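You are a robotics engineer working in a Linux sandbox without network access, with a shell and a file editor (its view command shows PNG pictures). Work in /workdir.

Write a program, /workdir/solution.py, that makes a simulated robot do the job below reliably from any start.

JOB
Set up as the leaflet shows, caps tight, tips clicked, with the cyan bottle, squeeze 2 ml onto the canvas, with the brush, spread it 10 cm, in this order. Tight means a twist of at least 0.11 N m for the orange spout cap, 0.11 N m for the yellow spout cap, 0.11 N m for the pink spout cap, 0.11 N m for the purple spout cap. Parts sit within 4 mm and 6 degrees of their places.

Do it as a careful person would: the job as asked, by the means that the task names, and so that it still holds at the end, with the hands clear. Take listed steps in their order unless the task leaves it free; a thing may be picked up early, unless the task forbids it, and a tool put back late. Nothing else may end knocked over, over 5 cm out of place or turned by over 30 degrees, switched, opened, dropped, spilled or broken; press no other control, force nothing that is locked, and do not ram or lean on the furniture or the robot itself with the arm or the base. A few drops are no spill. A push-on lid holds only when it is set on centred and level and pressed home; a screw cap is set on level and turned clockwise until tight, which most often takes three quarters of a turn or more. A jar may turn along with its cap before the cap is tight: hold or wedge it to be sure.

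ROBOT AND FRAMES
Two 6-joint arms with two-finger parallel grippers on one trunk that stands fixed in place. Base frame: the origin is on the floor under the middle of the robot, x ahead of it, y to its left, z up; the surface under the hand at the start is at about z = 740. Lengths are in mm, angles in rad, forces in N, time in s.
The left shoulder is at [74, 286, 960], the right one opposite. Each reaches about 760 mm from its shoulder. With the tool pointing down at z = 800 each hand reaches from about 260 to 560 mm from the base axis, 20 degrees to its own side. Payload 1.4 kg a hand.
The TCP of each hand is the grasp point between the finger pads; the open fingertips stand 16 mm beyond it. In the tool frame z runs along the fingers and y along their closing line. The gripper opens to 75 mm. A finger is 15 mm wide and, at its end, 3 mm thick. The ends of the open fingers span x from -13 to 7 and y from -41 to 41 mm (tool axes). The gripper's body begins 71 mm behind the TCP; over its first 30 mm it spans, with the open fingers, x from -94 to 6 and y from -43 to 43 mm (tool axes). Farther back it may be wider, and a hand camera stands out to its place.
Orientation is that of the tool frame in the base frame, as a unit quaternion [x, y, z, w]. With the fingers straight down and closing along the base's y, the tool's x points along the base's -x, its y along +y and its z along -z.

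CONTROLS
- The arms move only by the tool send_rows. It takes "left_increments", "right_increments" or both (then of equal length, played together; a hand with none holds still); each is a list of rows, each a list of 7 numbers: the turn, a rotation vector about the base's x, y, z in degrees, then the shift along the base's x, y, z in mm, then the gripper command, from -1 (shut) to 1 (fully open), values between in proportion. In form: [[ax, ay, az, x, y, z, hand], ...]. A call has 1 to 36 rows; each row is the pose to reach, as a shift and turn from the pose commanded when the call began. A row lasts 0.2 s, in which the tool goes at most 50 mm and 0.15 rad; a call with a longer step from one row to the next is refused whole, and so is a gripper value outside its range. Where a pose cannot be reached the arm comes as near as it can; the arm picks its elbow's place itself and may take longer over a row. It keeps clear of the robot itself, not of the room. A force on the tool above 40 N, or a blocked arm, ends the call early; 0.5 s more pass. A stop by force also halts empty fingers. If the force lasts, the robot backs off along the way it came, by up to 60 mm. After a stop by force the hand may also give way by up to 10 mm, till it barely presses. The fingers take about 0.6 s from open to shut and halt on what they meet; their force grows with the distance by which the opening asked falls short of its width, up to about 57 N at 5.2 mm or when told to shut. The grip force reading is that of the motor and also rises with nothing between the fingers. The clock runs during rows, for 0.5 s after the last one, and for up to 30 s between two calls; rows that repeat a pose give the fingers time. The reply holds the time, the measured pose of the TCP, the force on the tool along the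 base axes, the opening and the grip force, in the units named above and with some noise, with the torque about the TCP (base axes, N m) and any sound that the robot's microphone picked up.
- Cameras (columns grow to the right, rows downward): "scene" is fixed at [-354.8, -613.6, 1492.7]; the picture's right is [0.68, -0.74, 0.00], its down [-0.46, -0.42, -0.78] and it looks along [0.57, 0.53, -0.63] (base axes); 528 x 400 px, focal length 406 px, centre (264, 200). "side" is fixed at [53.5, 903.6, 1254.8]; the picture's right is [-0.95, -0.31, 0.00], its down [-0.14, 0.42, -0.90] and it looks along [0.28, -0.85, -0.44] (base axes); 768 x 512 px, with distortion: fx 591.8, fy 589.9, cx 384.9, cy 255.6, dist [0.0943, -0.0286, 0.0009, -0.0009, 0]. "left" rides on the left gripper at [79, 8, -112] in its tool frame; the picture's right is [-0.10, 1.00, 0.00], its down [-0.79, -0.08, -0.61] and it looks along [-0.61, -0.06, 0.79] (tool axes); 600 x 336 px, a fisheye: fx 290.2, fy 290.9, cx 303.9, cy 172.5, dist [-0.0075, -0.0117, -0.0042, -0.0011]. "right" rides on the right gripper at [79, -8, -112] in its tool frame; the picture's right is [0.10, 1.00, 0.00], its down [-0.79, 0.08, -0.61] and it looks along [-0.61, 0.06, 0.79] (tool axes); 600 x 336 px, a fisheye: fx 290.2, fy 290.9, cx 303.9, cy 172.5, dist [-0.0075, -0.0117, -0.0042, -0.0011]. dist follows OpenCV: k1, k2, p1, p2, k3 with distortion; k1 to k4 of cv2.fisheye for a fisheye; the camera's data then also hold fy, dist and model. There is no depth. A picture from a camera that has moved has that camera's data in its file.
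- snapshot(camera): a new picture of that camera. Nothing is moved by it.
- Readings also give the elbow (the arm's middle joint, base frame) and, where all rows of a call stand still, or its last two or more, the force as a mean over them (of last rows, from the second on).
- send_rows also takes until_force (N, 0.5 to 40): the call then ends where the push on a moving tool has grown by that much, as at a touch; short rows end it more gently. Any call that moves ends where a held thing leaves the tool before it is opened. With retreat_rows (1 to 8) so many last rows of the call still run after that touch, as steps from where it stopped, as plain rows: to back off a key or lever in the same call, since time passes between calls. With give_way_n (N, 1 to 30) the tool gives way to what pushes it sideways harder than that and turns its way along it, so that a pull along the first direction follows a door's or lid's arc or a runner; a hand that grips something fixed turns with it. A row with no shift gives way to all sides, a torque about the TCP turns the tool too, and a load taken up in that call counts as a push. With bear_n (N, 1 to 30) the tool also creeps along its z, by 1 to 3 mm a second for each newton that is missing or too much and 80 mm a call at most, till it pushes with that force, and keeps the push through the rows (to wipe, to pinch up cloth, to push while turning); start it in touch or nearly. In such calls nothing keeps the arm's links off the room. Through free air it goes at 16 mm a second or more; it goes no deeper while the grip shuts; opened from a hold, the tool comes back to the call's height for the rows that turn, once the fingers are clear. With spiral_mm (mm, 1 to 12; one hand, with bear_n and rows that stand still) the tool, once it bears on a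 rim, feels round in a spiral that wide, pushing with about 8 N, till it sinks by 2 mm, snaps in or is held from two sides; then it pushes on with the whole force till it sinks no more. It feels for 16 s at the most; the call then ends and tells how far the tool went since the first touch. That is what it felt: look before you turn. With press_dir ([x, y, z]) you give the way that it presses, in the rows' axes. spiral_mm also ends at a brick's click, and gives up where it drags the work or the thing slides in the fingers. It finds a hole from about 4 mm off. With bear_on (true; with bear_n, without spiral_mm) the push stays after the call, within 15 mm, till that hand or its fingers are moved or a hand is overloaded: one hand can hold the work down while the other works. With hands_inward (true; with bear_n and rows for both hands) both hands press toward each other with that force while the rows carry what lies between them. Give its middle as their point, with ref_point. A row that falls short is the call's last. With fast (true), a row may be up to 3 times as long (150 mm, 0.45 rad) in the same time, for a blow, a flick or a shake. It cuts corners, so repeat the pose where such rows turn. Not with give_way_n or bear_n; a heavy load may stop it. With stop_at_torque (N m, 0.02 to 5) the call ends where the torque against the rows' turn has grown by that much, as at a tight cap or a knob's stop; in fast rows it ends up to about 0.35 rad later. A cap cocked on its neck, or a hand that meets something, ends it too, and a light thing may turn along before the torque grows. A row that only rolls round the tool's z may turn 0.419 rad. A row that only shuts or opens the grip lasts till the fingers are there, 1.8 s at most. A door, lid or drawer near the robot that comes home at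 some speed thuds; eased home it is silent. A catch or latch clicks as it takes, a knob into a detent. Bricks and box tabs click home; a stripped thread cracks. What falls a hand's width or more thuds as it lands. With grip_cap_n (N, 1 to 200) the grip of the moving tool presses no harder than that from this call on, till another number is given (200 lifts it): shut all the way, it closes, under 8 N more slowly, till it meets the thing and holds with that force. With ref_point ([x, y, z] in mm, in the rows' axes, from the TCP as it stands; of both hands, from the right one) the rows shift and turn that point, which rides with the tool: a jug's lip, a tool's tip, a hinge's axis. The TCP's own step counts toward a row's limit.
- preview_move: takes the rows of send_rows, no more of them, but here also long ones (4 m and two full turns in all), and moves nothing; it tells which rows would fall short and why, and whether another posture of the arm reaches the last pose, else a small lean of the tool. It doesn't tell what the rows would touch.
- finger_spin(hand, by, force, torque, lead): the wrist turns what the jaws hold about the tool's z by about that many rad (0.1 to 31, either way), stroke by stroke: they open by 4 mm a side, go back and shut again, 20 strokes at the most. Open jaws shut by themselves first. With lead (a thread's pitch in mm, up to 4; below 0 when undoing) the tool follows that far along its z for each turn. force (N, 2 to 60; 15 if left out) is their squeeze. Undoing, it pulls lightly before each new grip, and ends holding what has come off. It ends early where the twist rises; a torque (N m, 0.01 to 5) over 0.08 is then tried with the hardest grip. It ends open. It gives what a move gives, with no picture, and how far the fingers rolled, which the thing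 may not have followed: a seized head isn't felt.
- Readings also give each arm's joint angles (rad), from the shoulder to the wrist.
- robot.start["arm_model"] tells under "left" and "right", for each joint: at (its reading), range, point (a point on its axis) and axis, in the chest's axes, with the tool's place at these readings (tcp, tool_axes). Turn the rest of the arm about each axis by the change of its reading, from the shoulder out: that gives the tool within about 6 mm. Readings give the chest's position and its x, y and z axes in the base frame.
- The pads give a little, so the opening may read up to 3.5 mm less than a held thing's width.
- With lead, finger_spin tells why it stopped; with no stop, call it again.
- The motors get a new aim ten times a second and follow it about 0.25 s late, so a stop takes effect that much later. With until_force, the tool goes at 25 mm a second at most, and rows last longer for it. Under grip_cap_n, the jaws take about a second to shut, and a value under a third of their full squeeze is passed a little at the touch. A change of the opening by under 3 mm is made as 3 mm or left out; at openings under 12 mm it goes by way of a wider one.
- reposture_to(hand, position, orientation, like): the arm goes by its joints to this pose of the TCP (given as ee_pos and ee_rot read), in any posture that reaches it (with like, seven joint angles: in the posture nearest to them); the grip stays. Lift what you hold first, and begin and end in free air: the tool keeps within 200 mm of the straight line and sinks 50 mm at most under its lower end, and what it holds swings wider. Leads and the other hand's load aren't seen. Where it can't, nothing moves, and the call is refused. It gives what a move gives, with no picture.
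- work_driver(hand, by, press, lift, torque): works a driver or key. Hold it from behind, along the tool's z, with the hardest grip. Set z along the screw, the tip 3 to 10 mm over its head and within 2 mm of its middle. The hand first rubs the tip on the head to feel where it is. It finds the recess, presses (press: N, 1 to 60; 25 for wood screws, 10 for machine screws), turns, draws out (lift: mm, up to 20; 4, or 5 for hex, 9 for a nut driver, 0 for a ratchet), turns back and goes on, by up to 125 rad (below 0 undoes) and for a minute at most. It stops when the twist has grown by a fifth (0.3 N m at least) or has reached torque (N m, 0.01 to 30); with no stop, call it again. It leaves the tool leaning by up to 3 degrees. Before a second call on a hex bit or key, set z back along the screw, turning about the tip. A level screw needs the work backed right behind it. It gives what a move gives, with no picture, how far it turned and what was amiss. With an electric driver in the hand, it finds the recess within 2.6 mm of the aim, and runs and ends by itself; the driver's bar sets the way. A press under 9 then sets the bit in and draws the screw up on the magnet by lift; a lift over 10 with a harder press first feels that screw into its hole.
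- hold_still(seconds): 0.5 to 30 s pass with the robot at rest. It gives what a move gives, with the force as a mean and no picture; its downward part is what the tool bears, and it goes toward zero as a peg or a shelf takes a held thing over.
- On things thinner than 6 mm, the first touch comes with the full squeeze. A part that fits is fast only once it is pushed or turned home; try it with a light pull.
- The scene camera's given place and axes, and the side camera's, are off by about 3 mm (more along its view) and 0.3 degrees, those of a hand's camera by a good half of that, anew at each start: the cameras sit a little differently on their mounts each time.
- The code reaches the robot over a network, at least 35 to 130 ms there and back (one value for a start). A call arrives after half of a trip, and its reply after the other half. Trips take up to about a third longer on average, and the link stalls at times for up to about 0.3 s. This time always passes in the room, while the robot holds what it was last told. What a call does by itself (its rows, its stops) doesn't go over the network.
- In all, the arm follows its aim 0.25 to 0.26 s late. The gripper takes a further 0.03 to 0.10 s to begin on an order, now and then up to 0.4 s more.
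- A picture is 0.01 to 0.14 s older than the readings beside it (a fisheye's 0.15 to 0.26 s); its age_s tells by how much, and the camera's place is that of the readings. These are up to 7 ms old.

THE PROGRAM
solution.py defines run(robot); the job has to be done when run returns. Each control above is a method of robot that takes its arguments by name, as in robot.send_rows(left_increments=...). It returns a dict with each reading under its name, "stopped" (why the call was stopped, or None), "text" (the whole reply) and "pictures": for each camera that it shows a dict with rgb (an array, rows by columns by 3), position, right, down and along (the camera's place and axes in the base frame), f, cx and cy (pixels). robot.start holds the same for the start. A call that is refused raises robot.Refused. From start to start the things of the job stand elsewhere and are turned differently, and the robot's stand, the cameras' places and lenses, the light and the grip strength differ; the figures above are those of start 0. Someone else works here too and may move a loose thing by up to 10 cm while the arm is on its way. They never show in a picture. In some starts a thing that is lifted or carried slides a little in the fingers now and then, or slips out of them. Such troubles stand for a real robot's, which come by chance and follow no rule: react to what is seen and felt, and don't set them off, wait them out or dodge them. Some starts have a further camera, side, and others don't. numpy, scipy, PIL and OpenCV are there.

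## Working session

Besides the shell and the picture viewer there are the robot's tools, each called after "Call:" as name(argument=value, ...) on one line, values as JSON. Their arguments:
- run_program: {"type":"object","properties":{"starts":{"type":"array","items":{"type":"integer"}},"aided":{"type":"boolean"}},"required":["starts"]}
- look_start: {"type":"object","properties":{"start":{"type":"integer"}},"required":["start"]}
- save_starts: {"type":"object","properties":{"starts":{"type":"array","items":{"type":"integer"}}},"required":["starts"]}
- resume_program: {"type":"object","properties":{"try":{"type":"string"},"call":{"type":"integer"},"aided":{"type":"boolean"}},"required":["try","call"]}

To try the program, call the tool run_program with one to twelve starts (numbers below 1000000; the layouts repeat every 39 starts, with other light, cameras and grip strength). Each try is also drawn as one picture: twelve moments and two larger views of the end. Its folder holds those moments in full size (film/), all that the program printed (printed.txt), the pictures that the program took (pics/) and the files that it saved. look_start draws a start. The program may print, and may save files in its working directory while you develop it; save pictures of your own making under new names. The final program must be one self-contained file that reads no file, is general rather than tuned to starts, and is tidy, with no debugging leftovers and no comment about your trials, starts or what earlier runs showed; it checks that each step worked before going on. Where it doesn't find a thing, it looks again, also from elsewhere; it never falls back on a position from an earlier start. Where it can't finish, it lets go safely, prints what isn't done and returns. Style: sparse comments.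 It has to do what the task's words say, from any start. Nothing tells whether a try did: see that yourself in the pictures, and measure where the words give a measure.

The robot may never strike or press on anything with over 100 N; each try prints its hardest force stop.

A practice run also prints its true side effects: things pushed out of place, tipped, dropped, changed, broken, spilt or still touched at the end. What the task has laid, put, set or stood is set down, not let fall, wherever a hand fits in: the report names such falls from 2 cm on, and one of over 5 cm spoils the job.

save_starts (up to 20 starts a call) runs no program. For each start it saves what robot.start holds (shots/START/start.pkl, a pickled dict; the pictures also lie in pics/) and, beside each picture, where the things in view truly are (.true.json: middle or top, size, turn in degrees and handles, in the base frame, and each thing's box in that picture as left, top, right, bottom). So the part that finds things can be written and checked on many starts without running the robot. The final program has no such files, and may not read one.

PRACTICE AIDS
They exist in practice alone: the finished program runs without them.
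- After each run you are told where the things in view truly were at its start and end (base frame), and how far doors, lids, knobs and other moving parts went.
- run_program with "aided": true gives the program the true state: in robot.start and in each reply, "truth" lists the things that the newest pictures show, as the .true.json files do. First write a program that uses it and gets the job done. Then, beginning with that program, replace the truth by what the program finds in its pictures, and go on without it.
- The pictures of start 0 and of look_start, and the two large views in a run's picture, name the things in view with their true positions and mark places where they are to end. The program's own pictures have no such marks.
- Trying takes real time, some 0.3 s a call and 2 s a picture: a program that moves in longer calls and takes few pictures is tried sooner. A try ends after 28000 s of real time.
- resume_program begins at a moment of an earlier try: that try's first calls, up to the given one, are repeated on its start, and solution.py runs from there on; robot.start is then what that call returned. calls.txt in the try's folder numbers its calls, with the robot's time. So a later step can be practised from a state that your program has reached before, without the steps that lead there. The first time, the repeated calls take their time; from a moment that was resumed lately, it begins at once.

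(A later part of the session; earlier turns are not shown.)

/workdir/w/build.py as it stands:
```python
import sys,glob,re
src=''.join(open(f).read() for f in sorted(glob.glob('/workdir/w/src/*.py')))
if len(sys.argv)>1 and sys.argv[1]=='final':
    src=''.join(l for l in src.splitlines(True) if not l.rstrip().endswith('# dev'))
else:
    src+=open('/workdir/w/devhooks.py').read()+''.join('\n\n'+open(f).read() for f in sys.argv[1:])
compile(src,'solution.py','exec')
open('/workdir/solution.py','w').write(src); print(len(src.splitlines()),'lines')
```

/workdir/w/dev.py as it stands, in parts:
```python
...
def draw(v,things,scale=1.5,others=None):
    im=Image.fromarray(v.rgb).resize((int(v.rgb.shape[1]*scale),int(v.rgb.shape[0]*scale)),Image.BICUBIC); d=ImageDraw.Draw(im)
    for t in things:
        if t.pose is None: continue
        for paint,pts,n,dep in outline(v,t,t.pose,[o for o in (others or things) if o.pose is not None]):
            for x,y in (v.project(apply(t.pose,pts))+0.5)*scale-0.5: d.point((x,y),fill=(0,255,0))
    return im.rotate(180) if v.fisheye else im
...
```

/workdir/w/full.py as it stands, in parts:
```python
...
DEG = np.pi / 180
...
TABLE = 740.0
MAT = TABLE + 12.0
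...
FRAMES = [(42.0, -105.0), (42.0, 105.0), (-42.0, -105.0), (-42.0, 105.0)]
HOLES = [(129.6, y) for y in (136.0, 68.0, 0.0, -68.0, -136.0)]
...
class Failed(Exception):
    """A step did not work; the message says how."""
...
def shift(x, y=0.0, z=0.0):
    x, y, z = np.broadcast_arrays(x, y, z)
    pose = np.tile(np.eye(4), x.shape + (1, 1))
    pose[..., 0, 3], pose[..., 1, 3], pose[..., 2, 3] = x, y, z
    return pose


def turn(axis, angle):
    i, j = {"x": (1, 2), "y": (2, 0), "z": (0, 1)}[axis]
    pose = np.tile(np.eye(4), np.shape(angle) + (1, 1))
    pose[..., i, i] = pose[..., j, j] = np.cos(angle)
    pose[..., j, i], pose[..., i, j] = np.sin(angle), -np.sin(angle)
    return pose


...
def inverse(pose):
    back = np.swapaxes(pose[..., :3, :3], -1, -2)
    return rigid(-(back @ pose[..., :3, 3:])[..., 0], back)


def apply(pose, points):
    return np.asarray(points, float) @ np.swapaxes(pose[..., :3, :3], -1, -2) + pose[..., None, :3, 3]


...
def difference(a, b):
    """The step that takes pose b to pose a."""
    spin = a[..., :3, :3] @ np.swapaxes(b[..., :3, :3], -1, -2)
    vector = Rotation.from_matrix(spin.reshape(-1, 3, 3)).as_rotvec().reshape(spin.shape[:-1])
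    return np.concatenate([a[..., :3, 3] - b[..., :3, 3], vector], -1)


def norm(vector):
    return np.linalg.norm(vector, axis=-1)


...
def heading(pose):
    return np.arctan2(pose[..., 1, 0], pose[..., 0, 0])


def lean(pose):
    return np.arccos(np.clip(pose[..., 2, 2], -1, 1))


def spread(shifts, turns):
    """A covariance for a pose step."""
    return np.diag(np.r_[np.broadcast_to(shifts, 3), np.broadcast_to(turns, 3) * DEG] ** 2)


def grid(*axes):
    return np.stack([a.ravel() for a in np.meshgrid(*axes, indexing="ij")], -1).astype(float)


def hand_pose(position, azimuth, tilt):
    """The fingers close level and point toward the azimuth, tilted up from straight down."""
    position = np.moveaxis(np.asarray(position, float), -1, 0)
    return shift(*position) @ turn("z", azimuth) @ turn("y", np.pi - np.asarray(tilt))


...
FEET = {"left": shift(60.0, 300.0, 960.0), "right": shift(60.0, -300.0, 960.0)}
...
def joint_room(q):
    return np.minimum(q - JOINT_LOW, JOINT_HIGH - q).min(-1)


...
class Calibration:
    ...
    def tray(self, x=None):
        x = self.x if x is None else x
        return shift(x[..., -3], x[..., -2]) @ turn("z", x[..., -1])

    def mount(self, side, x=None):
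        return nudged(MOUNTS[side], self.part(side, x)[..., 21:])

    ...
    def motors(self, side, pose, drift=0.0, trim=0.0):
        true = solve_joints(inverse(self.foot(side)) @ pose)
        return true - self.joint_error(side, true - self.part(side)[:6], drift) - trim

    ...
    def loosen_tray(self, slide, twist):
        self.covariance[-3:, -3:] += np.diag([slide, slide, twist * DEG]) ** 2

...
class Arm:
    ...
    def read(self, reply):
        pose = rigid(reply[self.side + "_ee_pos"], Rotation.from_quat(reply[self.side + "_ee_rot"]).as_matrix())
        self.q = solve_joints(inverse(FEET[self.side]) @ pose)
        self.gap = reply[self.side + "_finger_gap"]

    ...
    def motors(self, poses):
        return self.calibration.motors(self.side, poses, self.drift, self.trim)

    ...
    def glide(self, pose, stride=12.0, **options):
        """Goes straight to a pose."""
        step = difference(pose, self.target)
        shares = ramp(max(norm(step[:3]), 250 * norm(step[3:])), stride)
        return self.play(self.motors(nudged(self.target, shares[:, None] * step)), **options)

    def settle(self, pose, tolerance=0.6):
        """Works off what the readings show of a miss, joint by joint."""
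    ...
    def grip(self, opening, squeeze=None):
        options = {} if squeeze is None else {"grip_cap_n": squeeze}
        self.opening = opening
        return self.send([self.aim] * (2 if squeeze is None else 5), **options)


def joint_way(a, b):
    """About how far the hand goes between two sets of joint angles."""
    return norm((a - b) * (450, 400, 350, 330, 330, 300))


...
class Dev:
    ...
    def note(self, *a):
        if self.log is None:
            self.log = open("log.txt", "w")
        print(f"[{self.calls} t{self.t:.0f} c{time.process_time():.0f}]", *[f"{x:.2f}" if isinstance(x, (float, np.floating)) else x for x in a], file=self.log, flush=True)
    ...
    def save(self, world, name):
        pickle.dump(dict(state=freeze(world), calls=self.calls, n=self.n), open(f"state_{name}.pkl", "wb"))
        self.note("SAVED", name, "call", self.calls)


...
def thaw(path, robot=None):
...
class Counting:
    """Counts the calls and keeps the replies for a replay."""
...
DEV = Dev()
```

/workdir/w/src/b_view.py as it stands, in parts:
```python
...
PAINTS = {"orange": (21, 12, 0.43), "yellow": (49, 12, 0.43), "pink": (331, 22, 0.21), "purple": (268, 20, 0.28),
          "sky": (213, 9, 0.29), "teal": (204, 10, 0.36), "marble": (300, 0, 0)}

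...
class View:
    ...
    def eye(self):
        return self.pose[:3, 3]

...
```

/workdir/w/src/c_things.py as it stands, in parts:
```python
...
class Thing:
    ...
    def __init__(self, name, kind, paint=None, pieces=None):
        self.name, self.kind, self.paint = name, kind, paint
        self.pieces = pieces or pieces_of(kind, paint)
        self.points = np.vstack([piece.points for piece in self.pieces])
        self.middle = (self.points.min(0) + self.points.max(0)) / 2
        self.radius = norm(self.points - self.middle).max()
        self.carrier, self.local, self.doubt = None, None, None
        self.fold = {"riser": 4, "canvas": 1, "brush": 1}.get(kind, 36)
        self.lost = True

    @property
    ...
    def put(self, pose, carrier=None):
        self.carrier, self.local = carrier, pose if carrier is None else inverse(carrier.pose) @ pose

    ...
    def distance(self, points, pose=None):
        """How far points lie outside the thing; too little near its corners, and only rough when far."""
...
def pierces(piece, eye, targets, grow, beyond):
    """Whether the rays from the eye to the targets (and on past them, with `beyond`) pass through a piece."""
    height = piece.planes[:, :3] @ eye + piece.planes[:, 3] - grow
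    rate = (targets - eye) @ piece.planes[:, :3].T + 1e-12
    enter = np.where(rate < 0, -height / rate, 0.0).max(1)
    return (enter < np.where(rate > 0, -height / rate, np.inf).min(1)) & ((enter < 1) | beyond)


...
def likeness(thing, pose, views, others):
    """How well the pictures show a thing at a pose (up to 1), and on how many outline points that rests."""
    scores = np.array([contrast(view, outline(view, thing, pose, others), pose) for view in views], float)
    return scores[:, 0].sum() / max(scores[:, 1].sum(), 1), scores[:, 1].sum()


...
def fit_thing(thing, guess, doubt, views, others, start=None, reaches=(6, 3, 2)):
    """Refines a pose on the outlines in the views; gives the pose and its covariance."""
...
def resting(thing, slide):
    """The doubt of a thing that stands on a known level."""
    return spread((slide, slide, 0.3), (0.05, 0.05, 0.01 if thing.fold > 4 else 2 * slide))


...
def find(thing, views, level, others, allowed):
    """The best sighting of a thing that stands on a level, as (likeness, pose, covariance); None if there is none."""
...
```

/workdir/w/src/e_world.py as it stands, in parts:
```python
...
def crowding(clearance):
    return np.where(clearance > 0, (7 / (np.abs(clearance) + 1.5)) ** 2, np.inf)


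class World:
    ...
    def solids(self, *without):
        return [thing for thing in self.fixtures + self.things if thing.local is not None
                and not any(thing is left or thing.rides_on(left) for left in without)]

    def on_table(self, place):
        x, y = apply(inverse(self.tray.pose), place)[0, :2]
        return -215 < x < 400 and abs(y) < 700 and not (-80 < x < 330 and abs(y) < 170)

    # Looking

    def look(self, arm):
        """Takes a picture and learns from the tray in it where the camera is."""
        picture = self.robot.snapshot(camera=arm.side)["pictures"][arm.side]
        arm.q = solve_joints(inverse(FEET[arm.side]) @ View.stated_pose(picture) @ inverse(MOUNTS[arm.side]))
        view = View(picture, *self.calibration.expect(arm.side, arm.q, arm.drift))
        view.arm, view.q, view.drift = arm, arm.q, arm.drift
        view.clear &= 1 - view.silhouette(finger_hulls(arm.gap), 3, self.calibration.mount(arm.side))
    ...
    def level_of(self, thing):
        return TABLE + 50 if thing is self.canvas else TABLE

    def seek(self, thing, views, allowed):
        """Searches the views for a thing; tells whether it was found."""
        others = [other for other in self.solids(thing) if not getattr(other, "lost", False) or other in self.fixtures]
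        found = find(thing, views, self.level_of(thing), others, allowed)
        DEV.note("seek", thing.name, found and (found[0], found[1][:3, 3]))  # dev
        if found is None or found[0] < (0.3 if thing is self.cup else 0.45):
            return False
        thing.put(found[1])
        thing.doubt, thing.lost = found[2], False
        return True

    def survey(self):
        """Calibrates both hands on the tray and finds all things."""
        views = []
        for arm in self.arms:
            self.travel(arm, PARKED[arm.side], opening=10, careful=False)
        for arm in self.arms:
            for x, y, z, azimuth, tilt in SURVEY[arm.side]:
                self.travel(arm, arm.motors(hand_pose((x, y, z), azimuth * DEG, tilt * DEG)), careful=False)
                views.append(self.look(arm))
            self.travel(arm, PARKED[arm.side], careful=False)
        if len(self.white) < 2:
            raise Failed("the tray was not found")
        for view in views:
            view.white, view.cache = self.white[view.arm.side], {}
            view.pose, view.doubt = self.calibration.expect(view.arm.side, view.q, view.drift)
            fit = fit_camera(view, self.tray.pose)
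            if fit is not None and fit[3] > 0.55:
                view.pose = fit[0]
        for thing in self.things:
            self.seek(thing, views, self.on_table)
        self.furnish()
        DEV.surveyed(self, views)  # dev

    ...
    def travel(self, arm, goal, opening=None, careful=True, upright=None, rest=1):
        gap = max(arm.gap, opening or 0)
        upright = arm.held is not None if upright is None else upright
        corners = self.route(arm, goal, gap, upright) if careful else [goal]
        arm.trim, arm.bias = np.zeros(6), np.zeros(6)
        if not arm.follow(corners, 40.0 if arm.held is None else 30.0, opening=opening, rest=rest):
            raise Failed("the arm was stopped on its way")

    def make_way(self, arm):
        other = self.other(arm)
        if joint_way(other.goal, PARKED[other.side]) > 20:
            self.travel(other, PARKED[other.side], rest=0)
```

View /workdir/w/a.png

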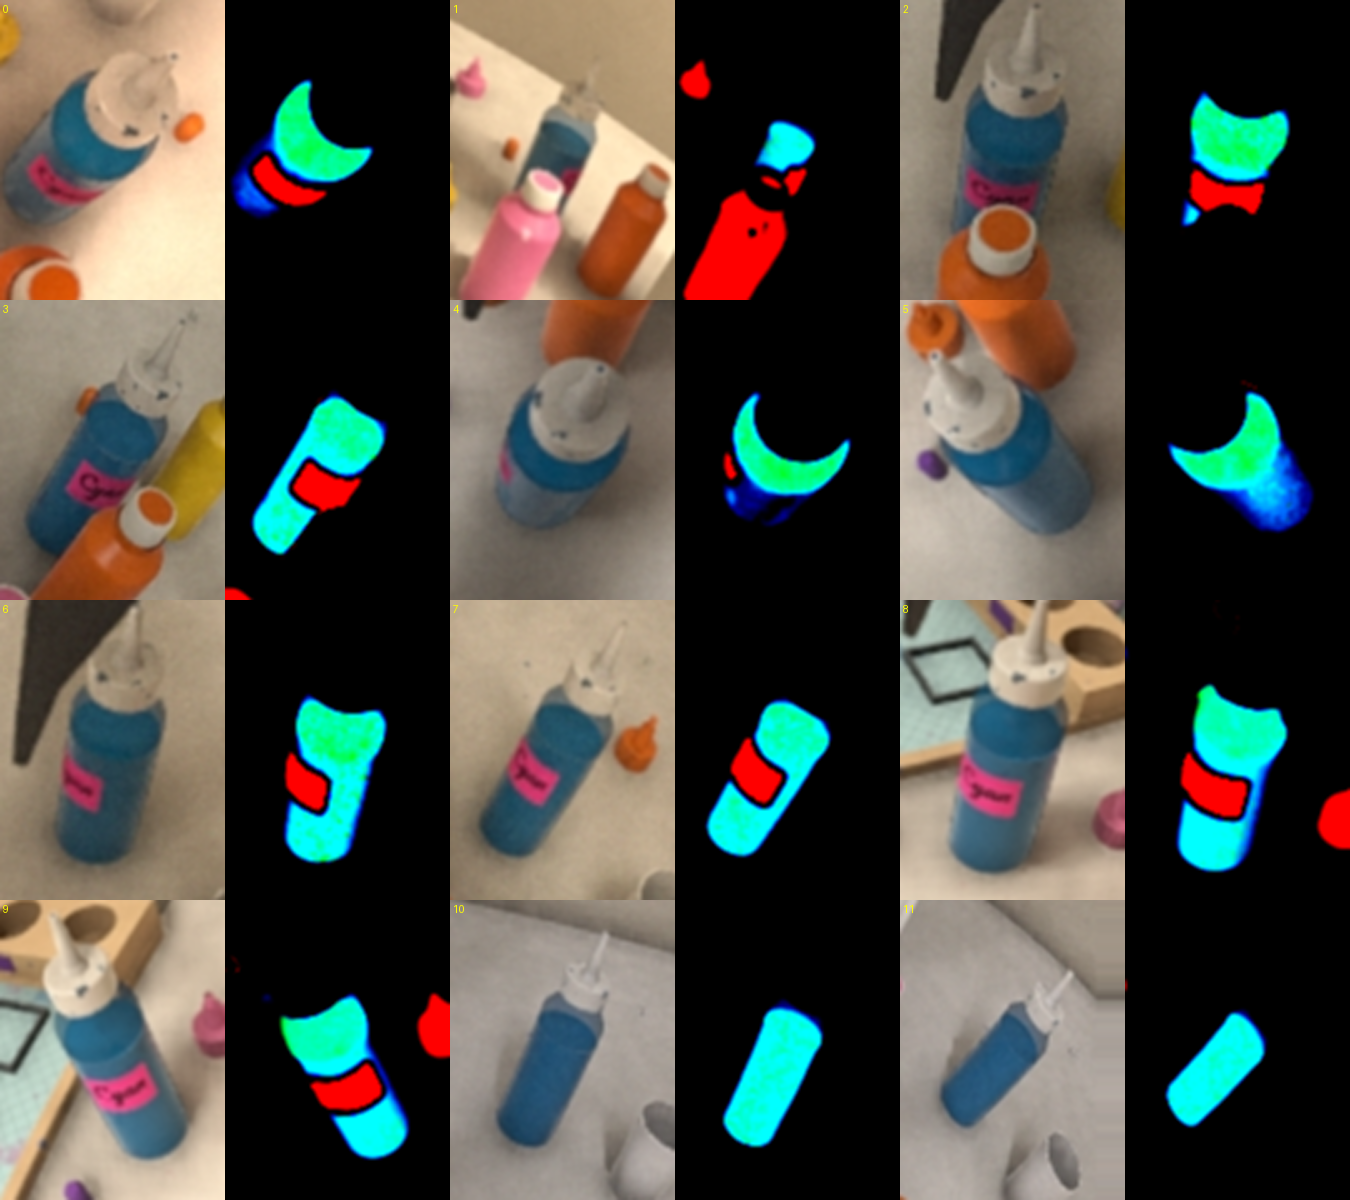

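```bash
cd /workdir/w; python - <<'E'
import re
p='src/b_view.py'; s=open(p).read()
s=s.replace('"teal": (204, 10, 0.36)','"teal": (213, 19, 0.17)')
open(p,'w').write(s)
p='src/e_world.py'; s=open(p).read()
old=s[s.index('    def on_table(self, place):'):s.index('    # Looking')]
s=s.replace(old,'''    def standing(self, *without):
        return [thing for thing in self.solids(*without) if thing in self.fixtures or not thing.lost]

    def on_table(self, place):
        x, y = apply(inverse(self.tray.pose), place)[0, :2]
        return -215 < x < 340 and abs(y) < 700 and not (-80 < x < 175 and abs(y) < 170)

''')
old=s[s.index('    def seek(self'):s.index('    def survey(self')]
s=s.replace(old,'''    def seek(self, thing, views, within=np.inf):
        """Searches the views for a thing, near its last place if asked; tells whether it was found."""
        others = self.standing(thing)

        def allowed(place):
            return (self.on_table(place) and (thing.local is None or norm(place - thing.pose[:3, 3]) < within)
                    and all(other.distance(place[None] + (0, 0, 8))[0] > 4 for other in others))

        found = find(thing, views, self.level_of(thing), others, allowed)
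        DEV.note("seek", thing.name, found and (round(float(found[0]), 2), found[1][:3, 3]))  # dev
        if found is None or found[0] < thing.convincing:
            return False
        thing.put(found[1])
        thing.doubt, thing.lost = found[2], False
        return True

    def refit(self, thing, view, slide=4.0):
        """Measures a standing thing anew. Gives None if it is out of sight, else whether it is there."""
        others = self.standing(thing)
        pose, doubt = fit_thing(thing, thing.pose, resting(thing, slide), [view], others)
        score, count = likeness(thing, pose, [view], others)
        DEV.note("refit", thing.name, score, count, difference(pose, thing.pose) * (1, 1, 1, 57.3, 57.3, 57.3), np.sqrt(doubt.diagonal()[:2]))  # dev
        if count < 10:
            return None
        if score < thing.convincing:
            return False
        thing.put(pose, thing.carrier)
        thing.doubt, thing.lost = doubt, False
        return True

    def review(self, view):
        """Checks the loose things in a view and follows those that have been moved."""
        for thing in self.things:
            if thing.carrier is None and not thing.lost and norm(thing.pose[:3, 3] - view.eye) < 480:
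                score, count = likeness(thing, thing.pose, [view], self.standing(thing))
                if count >= 16 and score < 0.6 * thing.convincing and self.refit(thing, view) is False:
                    thing.lost = True
        for thing in self.things:
            if thing.lost:
                self.seek(thing, [view], 140)

    def viewpoints(self, arm, middle, without, floor):
        """Joint angles from which the hand's camera has a free sight of a place, the best first."""
        foot = FEET[arm.side][:3, 3]
        bearing = np.arctan2(middle[1] - foot[1], middle[0] - foot[0])
        swing, tilt, reach, aside = grid(np.arange(-60, 61, 20), (-20, -8, 4, 16, 28), (210, 260, 320, 390, 470), (-0.45, 0, 0.45)).T
        poses = hand_pose(np.zeros(3), bearing + swing * DEG, tilt * DEG)
        cameras = poses @ self.calibration.mount(arm.side)
        rays = (cameras[:, :3, :3] @ np.c_[aside, 0 * aside - 0.36, 0 * aside + 1][..., None])[..., 0]
        eyes = middle - rays / norm(rays)[:, None] * reach[:, None]
        poses[:, :3, 3] = eyes - cameras[:, :3, 3]
        q = arm.motors(poses)
        cost = reach / 100 + 4 * (1 + rays[:, 2] / norm(rays)) + 1.5 * np.abs(aside) + joint_way(q, arm.goal) / 400
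        for other in self.solids(arm, *without):
            for piece in other.pieces:
                cost += 5 * pierces(piece, apply(inverse(other.pose), middle)[0], apply(inverse(other.pose), eyes), 6.0, False)
        good = np.flatnonzero((joint_room(q) > 0.05) & (poses[:, 2, 3] > floor))
        if len(good):
            good = good[self.clearance(arm, q[good], 60, partner=False) > 25]
        return q[good[np.argsort(cost[good])]]

    def look_at(self, arm, thing, floor=TABLE + 185, opening=None):
        choices = self.viewpoints(arm, apply(thing.pose, thing.middle)[0], (thing,), floor)
        if not len(choices):
            raise Failed(f"the {thing.name} cannot be looked at")
        self.make_way(arm)
        self.travel(arm, choices[0], opening)
        view = self.look(arm)
        self.review(view)
        return view

''')
s=s.replace("self.seek(thing, views, self.on_table)","self.seek(thing, views)")
open(p,'w').write(s)
p='src/c_things.py'; s=open(p).read()
s=s.replace("        self.lost = True\n","        self.convincing = 0.3 if kind == \"cup\" else 0.45\n        self.lost = True\n")
open(p,'w').write(s)
E
cat > src/f_hands.py <<'E'


# ---------------------------------------------------------------- picking up and setting down

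# Width between the fingers, height of their lowest corner, squeeze.
GRIPS = {"riser": (35.0, 46.0, 15.0), "bottle": (23.6, 97.0, 30.0), "cap": (32.0, 2.5, 15.0), "tip": (13.0, 4.0, 15.0),
         "cup": (47.5, 42.0, 6.0)}
TILTS = np.array([-16, -8, 0, 8, 16, 24, 31, 37, 42, 46, 50, 55, 60, 66, 72]) * DEG
RISE = 32.0


def holds_of(thing):
    """Tool poses in a thing's frame, one for each tilt."""
    height = GRIPS[thing.kind][1] + 5.5 * (np.abs(np.sin(TILTS)) + np.cos(TILTS))
    return hand_pose(np.outer(height, (0, 0, 1)), 0.0, TILTS) @ shift(0, 0, -11)


def spins_of(thing):
    return turn("z", np.arange(thing.fold) * 2 * np.pi / thing.fold)


class Site:
    """Where a thing is to go: a pose on a carrier, which it enters from above by some depth."""

    def __init__(self, carrier, local, depth=0.0):
        self.carrier, self.local, self.depth = carrier, local, depth

    @property
    def pose(self):
        return self.local if self.carrier is None else self.carrier.pose @ self.local


class Hands(World):
    def rate(self, arm, thing, site, holds):
        """The cost of coming straight down to a thing at a site, for each hold and each spin of the thing."""
        tools = site.pose @ spins_of(thing) @ holds[:, None]
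        q = arm.motors(shift(0, 0, np.linspace(0, RISE + site.depth, 3))[:, None, None] @ tools)
        room = joint_room(q).min(0)
        good, cost = room > 0.0, np.full(room.shape, np.inf)
        if good.any():
            clearance = self.clearance(arm, q[:, good].reshape(-1, 6), GRIPS[thing.kind][0] + 14, (thing,), False, False)
            cost[good] = (crowding(clearance.reshape(3, -1).min(0) - 1) + (0.1 / (room[good] + 0.04)) ** 2
                          + 0.25 * (q[0, good, 4:] ** 2).sum(-1) + (np.pi - lean(tools[good])) ** 2)
        return cost

    def spots(self, thing, count):
        """Free places on the table that both arms can reach."""
        places = apply(self.tray.pose, grid(np.arange(-170, 130, 30), np.arange(-390, 391, 30), [TABLE]))
        free = np.min([other.distance(places + (0, 0, height)) for other in self.solids(thing) + self.room for height in (8, 50)], 0)
        reach = np.max([norm(places[:, :2] - foot[:2, 3]) for foot in FEET.values()], 0)
        cost = crowding((free - 28) / 3) + (reach / 480) ** 6
        chosen = []
        while len(chosen) < count and np.isfinite(cost.min()):
            chosen.append(places[cost.argmin()])
            cost[norm(places - chosen[-1]) < 55] = np.inf
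        return chosen

    def leg(self, thing, start, end):
        """The best way for one arm to take a thing from site to site: (cost, arm, hold)."""
        holds, best = holds_of(thing), (np.inf, None, None)
        for arm in self.arms:
            there = self.rate(arm, thing, end, holds).min(1)
            if np.isfinite(there.min()):
                cost = self.rate(arm, thing, start, holds) + there[:, None]
                tilt, spin = np.unravel_index(cost.argmin(), cost.shape)
                if cost.min() < best[0]:
                    best = cost.min(), arm, spins_of(thing)[spin] @ holds[tilt]
        return best

    def plan(self, thing, site):
        """The next move of a thing toward its site, straight or by way of a stop: (cost, arm, hold, site)."""
        start = Site(None, thing.pose)
        best = *self.leg(thing, start, site), site
        for place in self.spots(thing, 5) if best[0] > 9 else ():
            for angle in (0, 30, 60) if thing.fold == 4 else (0,):
                stop = Site(None, shift(*place) @ turn("z", angle * DEG))
                cost, arm, hold = self.leg(thing, start, stop)
                if cost + 5 < best[0]:
                    cost += 5 + self.leg(thing, stop, site)[0]
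                    best = (cost, arm, hold, stop) if cost < best[0] else best
        DEV.note("plan", thing.name, best[0], best[1] and best[1].side, "direct" if best[3] is site else best[3].pose[:2, 3], best[1] and 180 - lean(best[2]) / DEG)  # dev
        return best

    def pick(self, arm, thing, hold):
        width, _, squeeze = GRIPS[thing.kind]
        above = shift(0, 0, RISE)
        self.travel(arm, arm.motors(above @ thing.pose @ hold), width + 14)
        view = self.look(arm)
        there = self.refit(thing, view, 1.5)
        DEV.draw(self, view, "pick", [thing])  # dev
        if there is False:
            raise Failed(f"the {thing.name} is no longer there")
        arm.glide(shift(0, 0, 2) @ thing.pose @ hold, rest=1)
        arm.settle(thing.pose @ hold, 1.2)
        arm.grip(0, squeeze)
        if abs(arm.gap - width + 1) > 4:
            arm.grip(width + 14)
            arm.glide(above @ arm.target)
            raise Failed(f"the fingers missed the {thing.name}")
        offset = (inverse(thing.pose @ hold) @ arm.pose)[:3, 3]
        thing.carrier, thing.local, arm.held = arm, shift(-offset[0], 0, -offset[2]) @ inverse(hold), thing
        arm.glide(above @ arm.target)

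    def check_hold(self, arm, view, slide=1.5):
        """Measures how the thing lies in the hand."""
        thing, tool = arm.held, view.pose @ inverse(self.calibration.mount(arm.side))
        axes = np.kron(np.eye(2), tool[:3, :3])
        lever = np.eye(6)
        lever[:3, 3:] = np.cross(thing.local[:3, 3] - (0, 0, 11), np.eye(3))
        doubt = axes @ lever @ spread((slide, 0.7, slide), (0.3, slide, 0.3)) @ lever.T @ axes.T
        saved, view.doubt = view.doubt, spread(0.1, 0.02)
        pose, doubt = fit_thing(thing, tool @ thing.local, doubt, [view], ())
        view.doubt = saved
        score, count = likeness(thing, pose, [view], ())
        DEV.note("hold", thing.name, score, count, difference(inverse(tool) @ pose, thing.local) * (1, 1, 1, 57.3, 57.3, 57.3), np.sqrt(doubt.diagonal()) * (1, 1, 1, 57.3, 57.3, 57.3))  # dev
        if score > thing.convincing:
            thing.local = inverse(tool) @ pose
        DEV.draw(self, view, "hold", [thing])  # dev

    def bring(self, arm, site):
        """Carries the held thing to just above its site; gives the tool's pose as a function of height."""
        thing = arm.held
        cost = self.rate(arm, thing, site, inverse(thing.local)[None])[0]
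        if np.isinf(cost.min()):
            raise Failed(f"the {thing.name} cannot be brought to its place")
        spin = spins_of(thing)[cost.argmin()]

        def tool(height, x=0.0, y=0.0):
            return shift(x, y, height) @ site.pose @ spin @ inverse(thing.local)

        self.travel(arm, arm.motors(tool(site.depth + RISE)))
        self.check_hold(arm, self.look(arm))
        arm.glide(tool(site.depth + 6), rest=1)
        self.check_hold(arm, self.look(arm), 0.7)
        arm.settle(tool(site.depth + 4))
        return tool

    def release(self, arm, site):
        thing, arm.held = arm.held, None
        pose = thing.pose
        pose = shift(pose[0, 3], pose[1, 3], site.pose[2, 3]) @ turn("z", heading(pose))
        thing.put(pose, site.carrier)
        arm.grip(GRIPS[thing.kind][0] + 12)
        arm.glide(shift(0, 0, RISE) @ arm.target, force=np.zeros(3))

    def set_down(self, arm, site):
        tool = self.bring(arm, site)
        arm.glide(tool(-1), 6.0, force=(0, 0, -2), rest=1)
        DEV.note("down", difference(arm.pose, tool(0)) * (1, 1, 1, 57.3, 57.3, 57.3))  # dev
        self.check_hold(arm, self.look(arm), 0.7)
        self.release(arm, site)
        self.calibration.loosen_tray(0.5, 0.1)

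    def move(self, thing, site):
        while thing.carrier is None:
            _, arm, hold, end = self.plan(thing, site)
            self.look_at(arm, thing)
            self.refit(thing, self.last_view)
            _, arm, hold, end = self.plan(thing, site)
            self.make_way(arm)
            self.pick(arm, thing, hold)
            self.set_down(arm, end)
            view = self.look_at(arm, thing, TABLE + 110)
            self.refit(thing, view)
            DEV.note("placed", thing.name, difference(thing.pose, end.pose) * (1, 1, 1, 57.3, 57.3, 57.3))  # dev
            DEV.draw(self, view, "placed", [thing])  # dev
E
python - <<'E'
p='/workdir/w/src/f_hands.py'; s=open(p).read()
s=s.replace('''            self.look_at(arm, thing)
            self.refit(thing, self.last_view)
''','''            self.refit(thing, self.look_at(arm, thing))
''')
open(p,'w').write(s)
E
cat > t16.py <<'E'
from dev import *
DEV.note=lambda *a:None
for s in (0,1,2,5,8,10):
    w=thaw(glob.glob(f'/workdir/runs/00[78]_start{s}/state_survey.pkl')[0]); w.__class__=Hands
    print(s,w.tray.pose[:2,3])
    def show(t,site):
        t0=time.time(); c,arm,hold,end=w.plan(t,site)
        print('  ',t.name,'%.1f'%c,arm and arm.side,'direct' if end is site else end.pose[:2,3].round(),arm and round(180-lean(hold)/DEG),'%.1fs'%(time.time()-t0))
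        t.put(site.pose,site.carrier)
    for t,(x,y) in zip(w.risers,FRAMES): show(t,Site(w.tray,shift(x,y,MAT),6))
    w.canvas.put(w.tray.pose@shift(0,0,MAT+60),w.tray)
    for t,(x,y) in zip(w.bottles,HOLES): show(t,Site(w.tray,shift(x,y,MAT),24))
    for t,b in zip(w.caps,w.bottles): show(t,Site(b,shift(0,0,99),11))
    for t,b in zip(w.tips,w.caps): show(t,Site(b,shift(0,0,27),13))
    show(w.cup,Site(w.tray,shift(*HOLES[4],MAT),24))
E
python t16.py
```

```text
0 [372.45  -1.39]
   riser 0.9 left direct 24 0.0s
   riser 0.2 left direct 0 0.0s
   riser 0.4 left direct 8 0.0s
   riser 0.3 left direct 0 0.0s
   orange bottle 1.3 right direct 42 0.2s
   yellow bottle 0.9 right direct 31 0.2s
   pink bottle 0.6 right direct 24 0.2s
   purple bottle 0.4 right direct 16 0.2s
   orange cap 4.1 right direct 46 0.2s
   yellow cap 1.6 right direct 31 0.2s
   pink cap 2.2 right direct 24 0.2s
   purple cap 1.2 right direct 16 0.2s
   orange tip 2.5 right direct 42 0.2s
   yellow tip 2.0 right direct 37 0.1s
   pink tip 4.2 left direct 37 0.1s
   purple tip 1.5 right direct 24 0.1s
   drip cup 0.8 right direct 0 0.2s
1 [484.57  47.35]
   riser 1.2 left direct 37 0.0s
   riser 0.4 left direct 16 0.0s
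   riser 0.7 left direct 24 0.0s
   riser 0.4 left direct 8 0.0s
   orange bottle 6.2 right [ 314. -162.] 16 0.7s
   yellow bottle 2.6 right direct 55 0.1s
   pink bottle 1.4 left direct 42 0.1s
   purple bottle 1.4 right direct 42 0.1s
   orange cap 1.6 left direct 31 0.1s
   yellow cap 2.1 left direct 37 0.2s
   pink cap 2.3 right direct 46 0.1s
   purple cap 2.6 right direct 42 0.1s
   orange tip 3.1 left direct 50 0.1s
   yellow tip 8.5 right [ 434. -192.] 37 1.2s
   pink tip 2.8 right direct 50 0.1s
   purple tip 2.7 right direct 42 0.1s
   drip cup 1.3 right direct 37 0.1s
2 [527.82  95.33]
   riser 1.3 left direct 37 0.0s
   riser 0.6 left direct 16 0.0s
   riser 0.8 left direct 16 0.0s
   riser 0.2 left direct 0 0.0s
   orange bottle 6.6 right [ 417. -144.] 24 1.1s
   yellow bottle 7.6 right [ 417. -144.] 42 0.8s
   pink bottle 6.8 right [357. -54.] 0 1.2s
   purple bottle 2.0 left direct 50 0.1s
   orange cap 7.5 right [357. -54.] 8 1.1s
   yellow cap 7.6 right [357. -54.] 8 1.2s
   pink cap 9.6 right [ 417. -144.] 31 1.3s
   purple cap 8.6 right [357. -54.] 24 1.4s
   orange tip 2.5 left direct 42 0.1s
   yellow tip 7.8 right [357. -54.] 8 1.2s
   pink tip 2.6 left direct 46 0.1s
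   purple tip 3.4 left direct 50 0.2s
   drip cup 2.6 right direct 55 0.1s
5 [528.54  50.99]
   riser 1.7 left direct 42 0.0s
   riser 0.6 left direct 16 0.0s
   riser 0.9 left direct 24 0.0s
   riser 0.3 left direct 8 0.0s
   orange bottle 6.6 right [ 389. -190.] 16 1.2s
   yellow bottle 7.0 right [ 389. -190.] 24 0.9s
   pink bottle 2.2 left direct 55 0.1s
   purple bottle 1.9 right direct 50 0.1s
   orange cap 2.0 left direct 37 0.0s
   yellow cap 2.2 left direct 42 0.1s
   pink cap 8.2 right [ 419. -189.] 24 1.5s
   purple cap 2.7 right direct 50 0.1s
   orange tip 8.6 right [ 389. -100.] 31 1.1s
   yellow tip 8.4 right [ 389. -100.] 16 1.2s
   pink tip 3.0 left direct 50 0.1s
   purple tip 6.2 right direct 50 0.1s
   drip cup 1.7 right direct 42 0.0s
8 [520.06  96.66]
   riser 1.1 left direct 37 0.0s
   riser 0.5 left direct 16 0.0s
   riser 0.5 left direct 16 0.0s
   riser 0.4 left direct 8 0.0s
   orange bottle 2.6 left direct 60 0.0s
   yellow bottle 1.7 left direct 46 0.0s
   pink bottle 5.3 right direct 72 0.1s
   purple bottle 2.1 right direct 55 0.1s
   orange cap 8.6 right [350. -83.] 42 0.9s
   yellow cap 2.2 left direct 42 0.0s
   pink cap 8.0 right [350. -83.] 24 1.1s
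   purple cap 2.6 left direct 46 0.1s
   orange tip 2.3 left direct 37 0.1s
   yellow tip 7.8 right [350. -83.] 8 0.8s
   pink tip 8.0 right [350. -83.] 0 1.1s
   purple tip 9.0 right [350. -83.] 31 1.0s
   drip cup 1.8 right direct 42 0.0s
10 [520.07   5.2 ]
   riser 2.1 left direct 50 0.0s
   riser 0.5 left direct 24 0.0s
   riser 1.4 left direct 37 0.0s
   riser 0.3 left direct 8 0.0s
   orange bottle 2.1 left direct 55 0.0s
   yellow bottle 6.2 right direct 72 0.1s
   pink bottle 2.0 right direct 50 0.0s
   purple bottle 1.6 right direct 46 0.1s
   orange cap 7.4 right [350. -86.] 8 1.0s
   yellow cap 2.2 left direct 42 0.1s
   pink cap 2.6 left direct 50 0.1s
   purple cap 2.2 right direct 46 0.1s
   orange tip 7.7 right [350. -56.] 8 1.2s
   yellow tip 9.1 right [350. -56.] 42 1.4s
   pink tip 3.0 left direct 50 0.2s
   purple tip 2.6 right direct 46 0.1s
   drip cup 1.5 right direct 37 0.1s
```

```bash
cd /workdir/w; cat > x2.py <<'E'
def run(robot):
    w = thaw("/workdir/runs/008_start1/state_survey.pkl", Counting(robot)); w.__class__ = Hands
    for t in w.things: t.convincing = 0.3 if t.kind == "cup" else 0.45
    todo = list(w.risers)
    for x, y in FRAMES:
        site = Site(w.tray, shift(x, y, MAT), 6)
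        t = min(todo, key=lambda t: w.plan(t, site)[0]); todo.remove(t)
        w.move(t, site)
    DEV.save(w, "risers")
E
python build.py x2.py; tail -3 /workdir/runs/008_start1/calls.txt
```

```text
1431 lines
24 46.9 s send_rows
25 47.0 s snapshot
26 49.9 s send_rows
```

Call:
resume_program(try="008_start1", call=26)

```text
start 1: the program ran to its end; ended at 208 s after 105 calls; force stops 1, the hardest at 40 N; side effects: none; picture: runs/009_start1/film.png
truly, at the start (base frame, mm): stool riser middle [427.0, 491.0, 770.0], turned -129.0 degrees; stool riser middle [424.0, 570.0, 770.0], turned 57.0 degrees; stool riser middle [367.0, 272.0, 770.0], turned 168.0 degrees; stool riser middle [440.0, 320.0, 770.0], turned 60.0 degrees; canvas middle [560.0, 385.0, 799.0], turned -90.0 degrees; short orange bottle middle [548.0, -437.0, 795.0], turned -68.0 degrees; short yellow bottle middle [400.0, -487.0, 795.0], turned -136.0 degrees; short pink bottle middle [364.0, -237.0, 795.0], turned -160.0 degrees; short purple bottle middle [344.0, -370.0, 795.0], turned -87.0 degrees; small drip cup middle [323.0, -457.0, 770.0], turned 76.0 degrees; orange spout cap middle [346.0, -111.0, 760.0], turned -173.0 degrees; orange spout tip middle [419.0, -281.0, 749.0], turned 124.0 degrees; yellow spout cap middle [399.0, -161.0, 760.0], turned 172.0 degrees; yellow spout tip middle [659.0, -169.0, 749.0], turned 133.0 degrees; pink spout cap middle [503.0, -207.0, 760.0], turned 29.0 degrees; pink spout tip middle [625.0, -245.0, 749.0], turned -27.0 degrees
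truly, at the end (base frame, mm): stool riser middle [435.0, 155.0, 787.0], turned 179.0 degrees; stool riser middle [488.0, 170.0, 786.0], turned 0.0 degrees; stool riser middle [521.0, -56.0, 784.0], turned -180.0 degrees; stool riser middle [435.0, -55.0, 784.0], turned 90.0 degrees; canvas middle [560.0, 385.0, 799.0], turned -90.0 degrees; short orange bottle middle [548.0, -437.0, 795.0], turned -68.0 degrees; short yellow bottle middle [400.0, -487.0, 795.0], turned -136.0 degrees; short pink bottle middle [364.0, -237.0, 795.0], turned -160.0 degrees; short purple bottle middle [344.0, -370.0, 795.0], turned -87.0 degrees; small drip cup middle [323.0, -457.0, 770.0], turned 76.0 degrees; orange spout cap middle [346.0, -111.0, 760.0], turned -173.0 degrees; orange spout tip middle [419.0, -281.0, 749.0], turned 124.0 degrees; yellow spout cap middle [399.0, -161.0, 760.0], turned 172.0 degrees; yellow spout tip middle [659.0, -169.0, 749.0], turned 133.0 degrees; pink spout cap middle [503.0, -207.0, 760.0], turned 29.0 degrees; pink spout tip middle [625.0, -245.0, 749.0], turned -27.0 degrees
```

```bash
cd /workdir/runs/009_start1; sed -e 's/ gf [0-9.]*//' log.txt | cut -c1-210 | head -90
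```

```text
[26 t0 c0] plan riser 1.19 left direct 37.00
[26 t0 c0] plan riser 1.38 left direct 37.00
[26 t0 c0] plan riser 1.20 left direct 37.00
[26 t0 c0] plan riser 1.23 left direct 37.00
[26 t0 c0] plan riser 1.19 left direct 37.00
[27 t53 c1]   sent l lag [-4.  6.  4. -7. -0. -1.] miss [1.2 0.9 2.5] gap 10.10 F [-0.5, -0.8, 1.3] T [-0.02, 0.03, 0.02]  
[28 t53 c1] tray 0 0.99 0.60 [-0.32  0.1  -0.31  0.04  0.03 -0.08]
[28 t53 c1] view 12 left placed tray [484.5   47.3   -0.26]
[28 t53 c1] refit riser 0.98 77.00 [-0.43  0.41 -0.04 -0.   -0.    0.01] [0.56 0.39]
[28 t53 c1] plan riser 1.18 left direct 37.00
[29 t56 c1]   sent l lag [ -2.   3.   6. -11.  -2.  -2.] miss [ 2.9 -1.9  3.6] gap 49.20 F [0.5, -0.2, 1.0] T [-0.02, 0.01, 0.01]  
[30 t56 c1] tray 0 0.81 0.83 [ 0.38  0.25 -0.64 -0.03  0.06  0.09]
[30 t56 c1] view 13 left placed tray [484.32  47.38  -0.24]
[30 t56 c1] refit riser 0.98 80.00 [ 0.01  0.13 -0.04 -0.01  0.    0.26] [0.58 0.35]
[31 t58 c1]   sent l lag [ -3.   5.   4. -11.  10.  -7.] miss [ 3.6 -1.6  3.1] gap 49.20 F [0.9, -0.5, 0.4] T [0.0, 0.03, -0.01]  
[31 t58 c1] settle [  3.59  -1.64   1.17   0.8  -13.15   0.03] [ -6.85   3.62  -2.73 -14.38   5.31  -4.65] [ 1.  1.  1. -1.  1. -1.]
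[32 t60 c1]   sent l lag [ -2.   4.  -3. -10.   2.  -4.] miss [-3.9  0.3 -0.3] gap 49.20 F [-0.7, 0.7, -0.9] T [-0.01, 0.04, 0.02]  
[32 t60 c1] settle [-3.92 -0.63 -0.26 -3.15  8.29 -7.  ] [ 0.69 -9.31  7.28 10.75 -7.54  3.97] [-1.  1. -1. -1.  1. -1.]
[33 t61 c1]   sent l lag [-1. -3. -1.  5.  0.  0.] miss [ 2.9 -0.6  0.9] gap 49.20 F [0.0, -0.6, 0.0] T [0.0, -0.03, 0.01]  
[33 t61 c1] settle [ 2.97 -0.37  0.82  2.62 -0.52 -1.4 ] [ -2.15   6.22 -12.64   6.21   2.57   0.99] [ 1. -1.  1.  1. -1.  1.]
[34 t62 c1]   sent l lag [ 1.  6. -6.  5. -3.  3.] miss [-1.7  0.7  0.3] gap 49.20 F [-0.8, 0.7, -0.8] T [-0.01, -0.01, -0.03]  
[34 t62 c1] settle [-1.64  0.49  0.39 -7.54  0.47 -1.56] [  6.82  -6.88   6.08   1.19 -11.09   2.2 ] [-1.  1. -1.  1.  1.  1.]
[35 t63 c1]   sent l lag [ 4. -7.  2.  4. -6.  2.] miss [ 2.6 -0.1  1. ] gap 49.20 F [1.1, -0.2, -0.3] T [0.02, 0.0, 0.01]  
[35 t63 c1] settle [ 2.62  0.8   0.95 -0.3  -3.98  2.28] [ 3.32  3.36 -7.34  0.12 -0.66  0.8 ] [ 1. -1.  1.  1. -1.  1.]
[36 t64 c1]   sent l lag [ 4.  2. -1. -3. -7. -0.] miss [-2.  -1.2  0.4] gap 49.20 F [-0.8, -1.4, 0.8] T [0.01, -0.01, 0.05]  
[37 t66 c1]   sent l lag [-1.  4. -3.  6.  1. -1.] miss [-3.3 -1.3 -0.5] gap 35.30 F [0.51, -0.25, 0.42] T [-0.02, 0.03, 0.01] {'grip_cap_n': 15.0} 
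[38 t68 c1]   sent l lag [ 0. -8. -3.  1.  1. -1.] miss [-3.4 -0.8 -3. ] gap 35.30 F [-1.3, -0.1, -2.6] T [-0.04, -0.09, -0.08]  
[39 t76 c1]   sent l lag [ -3.  10. -11.   7.   9. -10.] miss [1.4 0.5 0.8] gap 35.30 F [-2.6, 3.0, -0.7] T [-0.02, 0.02, -0.03]  
[40 t76 c1] tray 0 0.95 0.40 [-0.26 -0.34  0.5  -0.04 -0.13 -0.03]
[40 t76 c1] view 14 left placed tray [484.39  47.37  -0.24]
[40 t76 c1] hold riser 0.87 65.00 [-0.09  0.22  2.03 -0.12 -0.28  0.06] [0.99 0.19 0.58 0.18 1.13 0.28]
[41 t78 c1]   sent l lag [ -2.  18. -20.   9.  -2.  -6.] miss [ 3.2 -0.8  4.4] gap 35.30 F [-6.1, 6.8, 0.0] T [-0.03, -0.03, -0.01]  
[42 t78 c1] tray 0 0.95 0.50 [ 0.05 -0.2   0.36 -0.   -0.09  0.  ]
[42 t78 c1] view 15 left placed tray [484.41  47.38  -0.24]
[42 t78 c1] hold riser 0.86 65.00 [-0.01 -0.06  0.2   0.06  0.14 -0.05] [0.68 0.18 0.4  0.18 0.62 0.28]
[42 t78 c1] settle [ 2.27 -1.26  2.14 -0.68 -7.99  1.48] [ -0.5    5.74 -16.65   4.29   5.17   0.67] [-1.  1.  1. -1. -1. -1.]
[43 t79 c1]   sent l lag [ -2.   9. -11.   5.   5.  -3.] miss [1.1 0.4 2.2] gap 35.30 F [-1.7, 2.6, -0.4] T [-0.04, -0.03, -0.02]  
[43 t79 c1] settle [ 1.18  0.41  2.29 -4.43 -4.    1.18] [ 2.12 -5.93  4.21 -4.35 -1.01  0.56] [-1.  1. -1.  1.  1. -1.]
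[44 t80 c1]   sent l lag [  1. -11.   7.  -5.  -2.  -1.] miss [-2.2 -2.4  1.7] gap 35.30 F [-4.0, 3.4, 0.4] T [-0.03, 0.01, 0.05]  
[44 t80 c1] settle [-1.52 -1.46  1.55 -4.57  4.65 -7.66] [-1.31 -4.5   1.38  2.67 -8.79  2.57] [ 1. -1.  1. -1.  1. -1.]
[45 t81 c1]   sent l lag [-2. -5. -9. 15. -2. -3.] miss [ 2.5 -0.1  1.8] gap 35.30 F [2.3, -2.1, 0.2] T [0.02, 0.01, 0.01]  
[45 t81 c1] settle [ 2.09 -0.73  1.76 -0.06 -5.45  1.18] [  0.4    5.94 -16.44   6.01   3.52   1.17] [-1. -1.  1.  1. -1. -1.]
[46 t82 c1]   sent l lag [ -3.  15. -19.  14.   6.  -3.] miss [ 0.2  0.5 -1.4] gap 35.30 F [-2.3, 1.6, -0.4] T [-0.03, -0.01, 0.01]  
[46 t82 c1] settle [ 0.35  0.42 -1.19  2.56  0.21  0.08] [ 0.49  3.24 -1.71 -0.03  1.34  1.34] [-1.  1. -1.  1.  1. -1.]
[47 t83 c1]   sent l lag [-5.  6. -4.  4.  3. -2.] miss [-1.  -0.5  0.4] gap 35.30 F [-8.8, 7.4, -0.2] T [0.03, -0.1, 0.02]  
[48 t84 c1]   sent l lag [ -0.  33.  22.  -5. -14.  -3.] miss [ 0.1  0.3 -6.3] gap 35.30 F [0.5, -1.8, 3.5] T [0.11, 0.04, -0.05]  
[48 t84 c1] down [-0.11 -0.3   5.36  0.37 -0.4   0.18]
[49 t84 c1] tray 0 0.93 1.60 [ 0.39 -0.38  0.37  0.01 -0.13 -0.03]
[49 t84 c1] view 16 left placed tray [484.39  47.39  -0.25]
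[49 t84 c1] hold riser 0.85 65.00 [ 0.35  0.04  0.   -0.08  0.33  0.04] [0.68 0.18 0.39 0.17 0.62 0.28]
[50 t86 c1]   sent l lag [  0.  25.   3.  11. -15.  -4.] miss [ 2.1 -1.5  3.4] gap 47.30 F [0.7, -0.53, 2.2] T [0.03, -0.06, 0.01]  
[51 t88 c1]   sent l lag [ -4. -10.  -1.   6.   0.  -1.] miss [-1.8  0.8 -3.3] gap 47.30 F [-0.6, -0.5, -2.6] T [-0.02, -0.1, 0.05]  
[52 t90 c1]   sent l lag [  2.   3. -19.  16.  -7.   4.] miss [-1.6 -0.8 -4.5] gap 47.30 F [-0.7, 0.3, -0.5] T [0.02, -0.03, 0.03]  
[53 t90 c1] tray 0 0.92 1.36 [-0.44  0.16 -0.47  0.15  0.05 -0.12]
[53 t90 c1] view 17 left placed tray [484.51  47.33  -0.23]
[53 t90 c2] refit riser 0.96 80.00 [ 0.67 -1.37 -0.11  0.   -0.    1.2 ] [0.61 0.32]
[53 t90 c2] placed riser [ 1.05 -0.85 -0.11 -0.   -0.   91.47]
[53 t90 c2] plan riser 0.39 left direct 16.00
[53 t90 c2] plan riser 0.32 left direct 8.00
[53 t90 c2] plan riser 0.45 left direct 16.00
[53 t90 c2] plan riser 0.32 left direct 8.00
[54 t95 c2]   sent l lag [ 2. -9.  6. -9. -1.  2.] miss [0.2 1.7 0.5] gap 47.30 F [-1.9, -0.3, -0.6] T [-0.03, 0.03, -0.01]  
[55 t95 c2] view 18 left - tray [484.51  47.33  -0.23]
[55 t95 c2] refit riser 0.84 77.00 [ 0.1  -1.19 -0.05  0.   -0.   -0.82] [1.08 1.27]
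[55 t95 c2] plan riser 0.32 left direct 8.00
[56 t98 c2]   sent l lag [-4.  6.  3. -5. -6.  3.] miss [1.4 1.  3.3] gap 47.30 F [-5.4, -3.6, 0.0] T [0.03, -0.03, 0.06]  
[57 t98 c2] view 19 left - tray [484.51  47.33  -0.23]
[57 t98 c2] refit riser 0.97 80.00 [-0.32  0.21 -0.08  0.   -0.    0.5 ] [0.78 0.8 ]
[58 t100 c2]   sent l lag [ 1. 11. -3.  2.  4. -7.] miss [ 2.3 -0.3  2.8] gap 47.30 F [-0.1, -0.1, 0.6] T [-0.03, -0.03, -0.01]  
[58 t100 c2] settle [ 2.31 -0.2   0.82  0.29 -3.37  1.5 ] [ -2.5    3.48 -10.     3.89  -1.24  -4.19] [ 1.  1.  1. -1.  1. -1.]
[59 t101 c2]   sent l lag [ -3.   7. -12.   9.   5.  -6.] miss [0.1 0.9 2.3] gap 47.30 F [-2.3, -0.5, -0.4] T [0.01, -0.02, -0.05]  
[59 t101 c2] settle [ 0.95  0.22  2.41  3.71 -4.73 -2.56] [-0.97 -5.83  0.66 -0.86 -0.02  1.6 ] [-1.  1. -1.  1.  1. -1.]
[60 t102 c2]   sent l lag [-5. -9. -6.  3.  4. -4.] miss [-0.8 -0.1 -1.4] gap 47.30 F [0.1, 0.3, 0.2] T [0.03, 0.01, 0.0]  
[60 t102 c2] settle [-0.53 -0.26 -1.23 -0.49 -0.48 -3.23] [ 0.32 -1.03  7.06 -6.16 -1.14  3.44] [-1. -1. -1.  1.  1. -1.]
[61 t104 c2]   sent l lag [ -3.  -3. -10.   7.   3.  -5.] miss [-1.5 -0.1 -3.2] gap 35.50 F [1.87, 1.71, -0.3] T [-0.02, 0.0, 0.01] {'grip_cap_n': 15.0} 
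[62 t106 c2]   sent l lag [ -1.  -7. -12.   9.   2.  -2.] miss [-1.6  1.3 -1. ] gap 35.50 F [0.0, 0.6, -1.6] T [-0.04, -0.03, -0.03]  
[63 t112 c2]   sent l lag [ 2.  5. -5. -6.  1.  5.] miss [-1.1  0.4  1.1] gap 35.50 F [-10.0, 3.5, -2.0] T [-0.04, 0.01, 0.02]  
[64 t112 c2] tray 0 0.95 2.19 [-0.62 -0.39  0.25 -0.02  0.14 -0.15]
[64 t112 c2] view 20 left placed tray [484.56  47.3   -0.23]
[64 t112 c2] hold riser 0.84 59.00 [-4.44  0.02  2.95 -0.08 -5.55 -0.11] [0.57 0.19 0.88 0.23 0.57 0.25]
[65 t114 c2]   sent l lag [  7.  46.  64. -38.   7.   5.] miss [30.  -5.2 13.1] gap 35.50 F [4.9, -2.0, 9.6] T [0.03, -0.22, -0.02]  
[66 t114 c2] tray 0 0.91 3.09 [-0.78 -0.74  0.44 -0.06 -0.05 -0.12]
[66 t114 c2] view 21 left placed tray [484.68  47.37  -0.24]
[66 t114 c2] hold riser 0.57 56.00 [-2.96 -0.26 -1.51  0.26 -0.51  0.04] [0.71 0.21 0.6  0.24 0.69 0.27]
[66 t114 c2] settle [  30.15   -5.97    8.15  -20.2  -118.01    2.39] [   1.11   51.94 -159.59  -12.44   13.77   -1.66] [ 1.  1. -1.  1. -1.  1.]
[67 t115 c3]   sent l lag [  6. 124.   6.  -4.  21.   5.] miss [29.2 -6.1 12.2] gap 36.00 F [-3.1, -0.5, 15.4] T [-0.08, -0.27, 0.04]  
[67 t115 c3] settle [  32.28   -7.     12.94  -24.36 -126.32   -1.12] [   0.57   66.78 -210.76   14.63   12.17    1.29] [ 1.  1. -1. -1.  1.  1.]
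[68 t116 c3]   sent l lag [  5. 134.  63. -34.  36.   4.] miss [31.  -6.2 21.3] gap 36.00 F [3.1, -1.0, 21.2] T [-0.1, -0.24, -0.03]  
[68 t116 c3] settle [  34.23   -7.17   21.98  -27.15 -148.23   -0.92] [   0.24   17.54 -153.58  -15.32   15.61    0.48] [ 1.  1. -1.  1.  1.  1.]
[69 t117 c3]   sent l lag [  5. 137.  81. -37.  48.   9.] miss [30.  -6.  23.8] gap 36.20 F [3.9, -1.5, 22.7] T [-0.09, -0.28, 0.08]  
```

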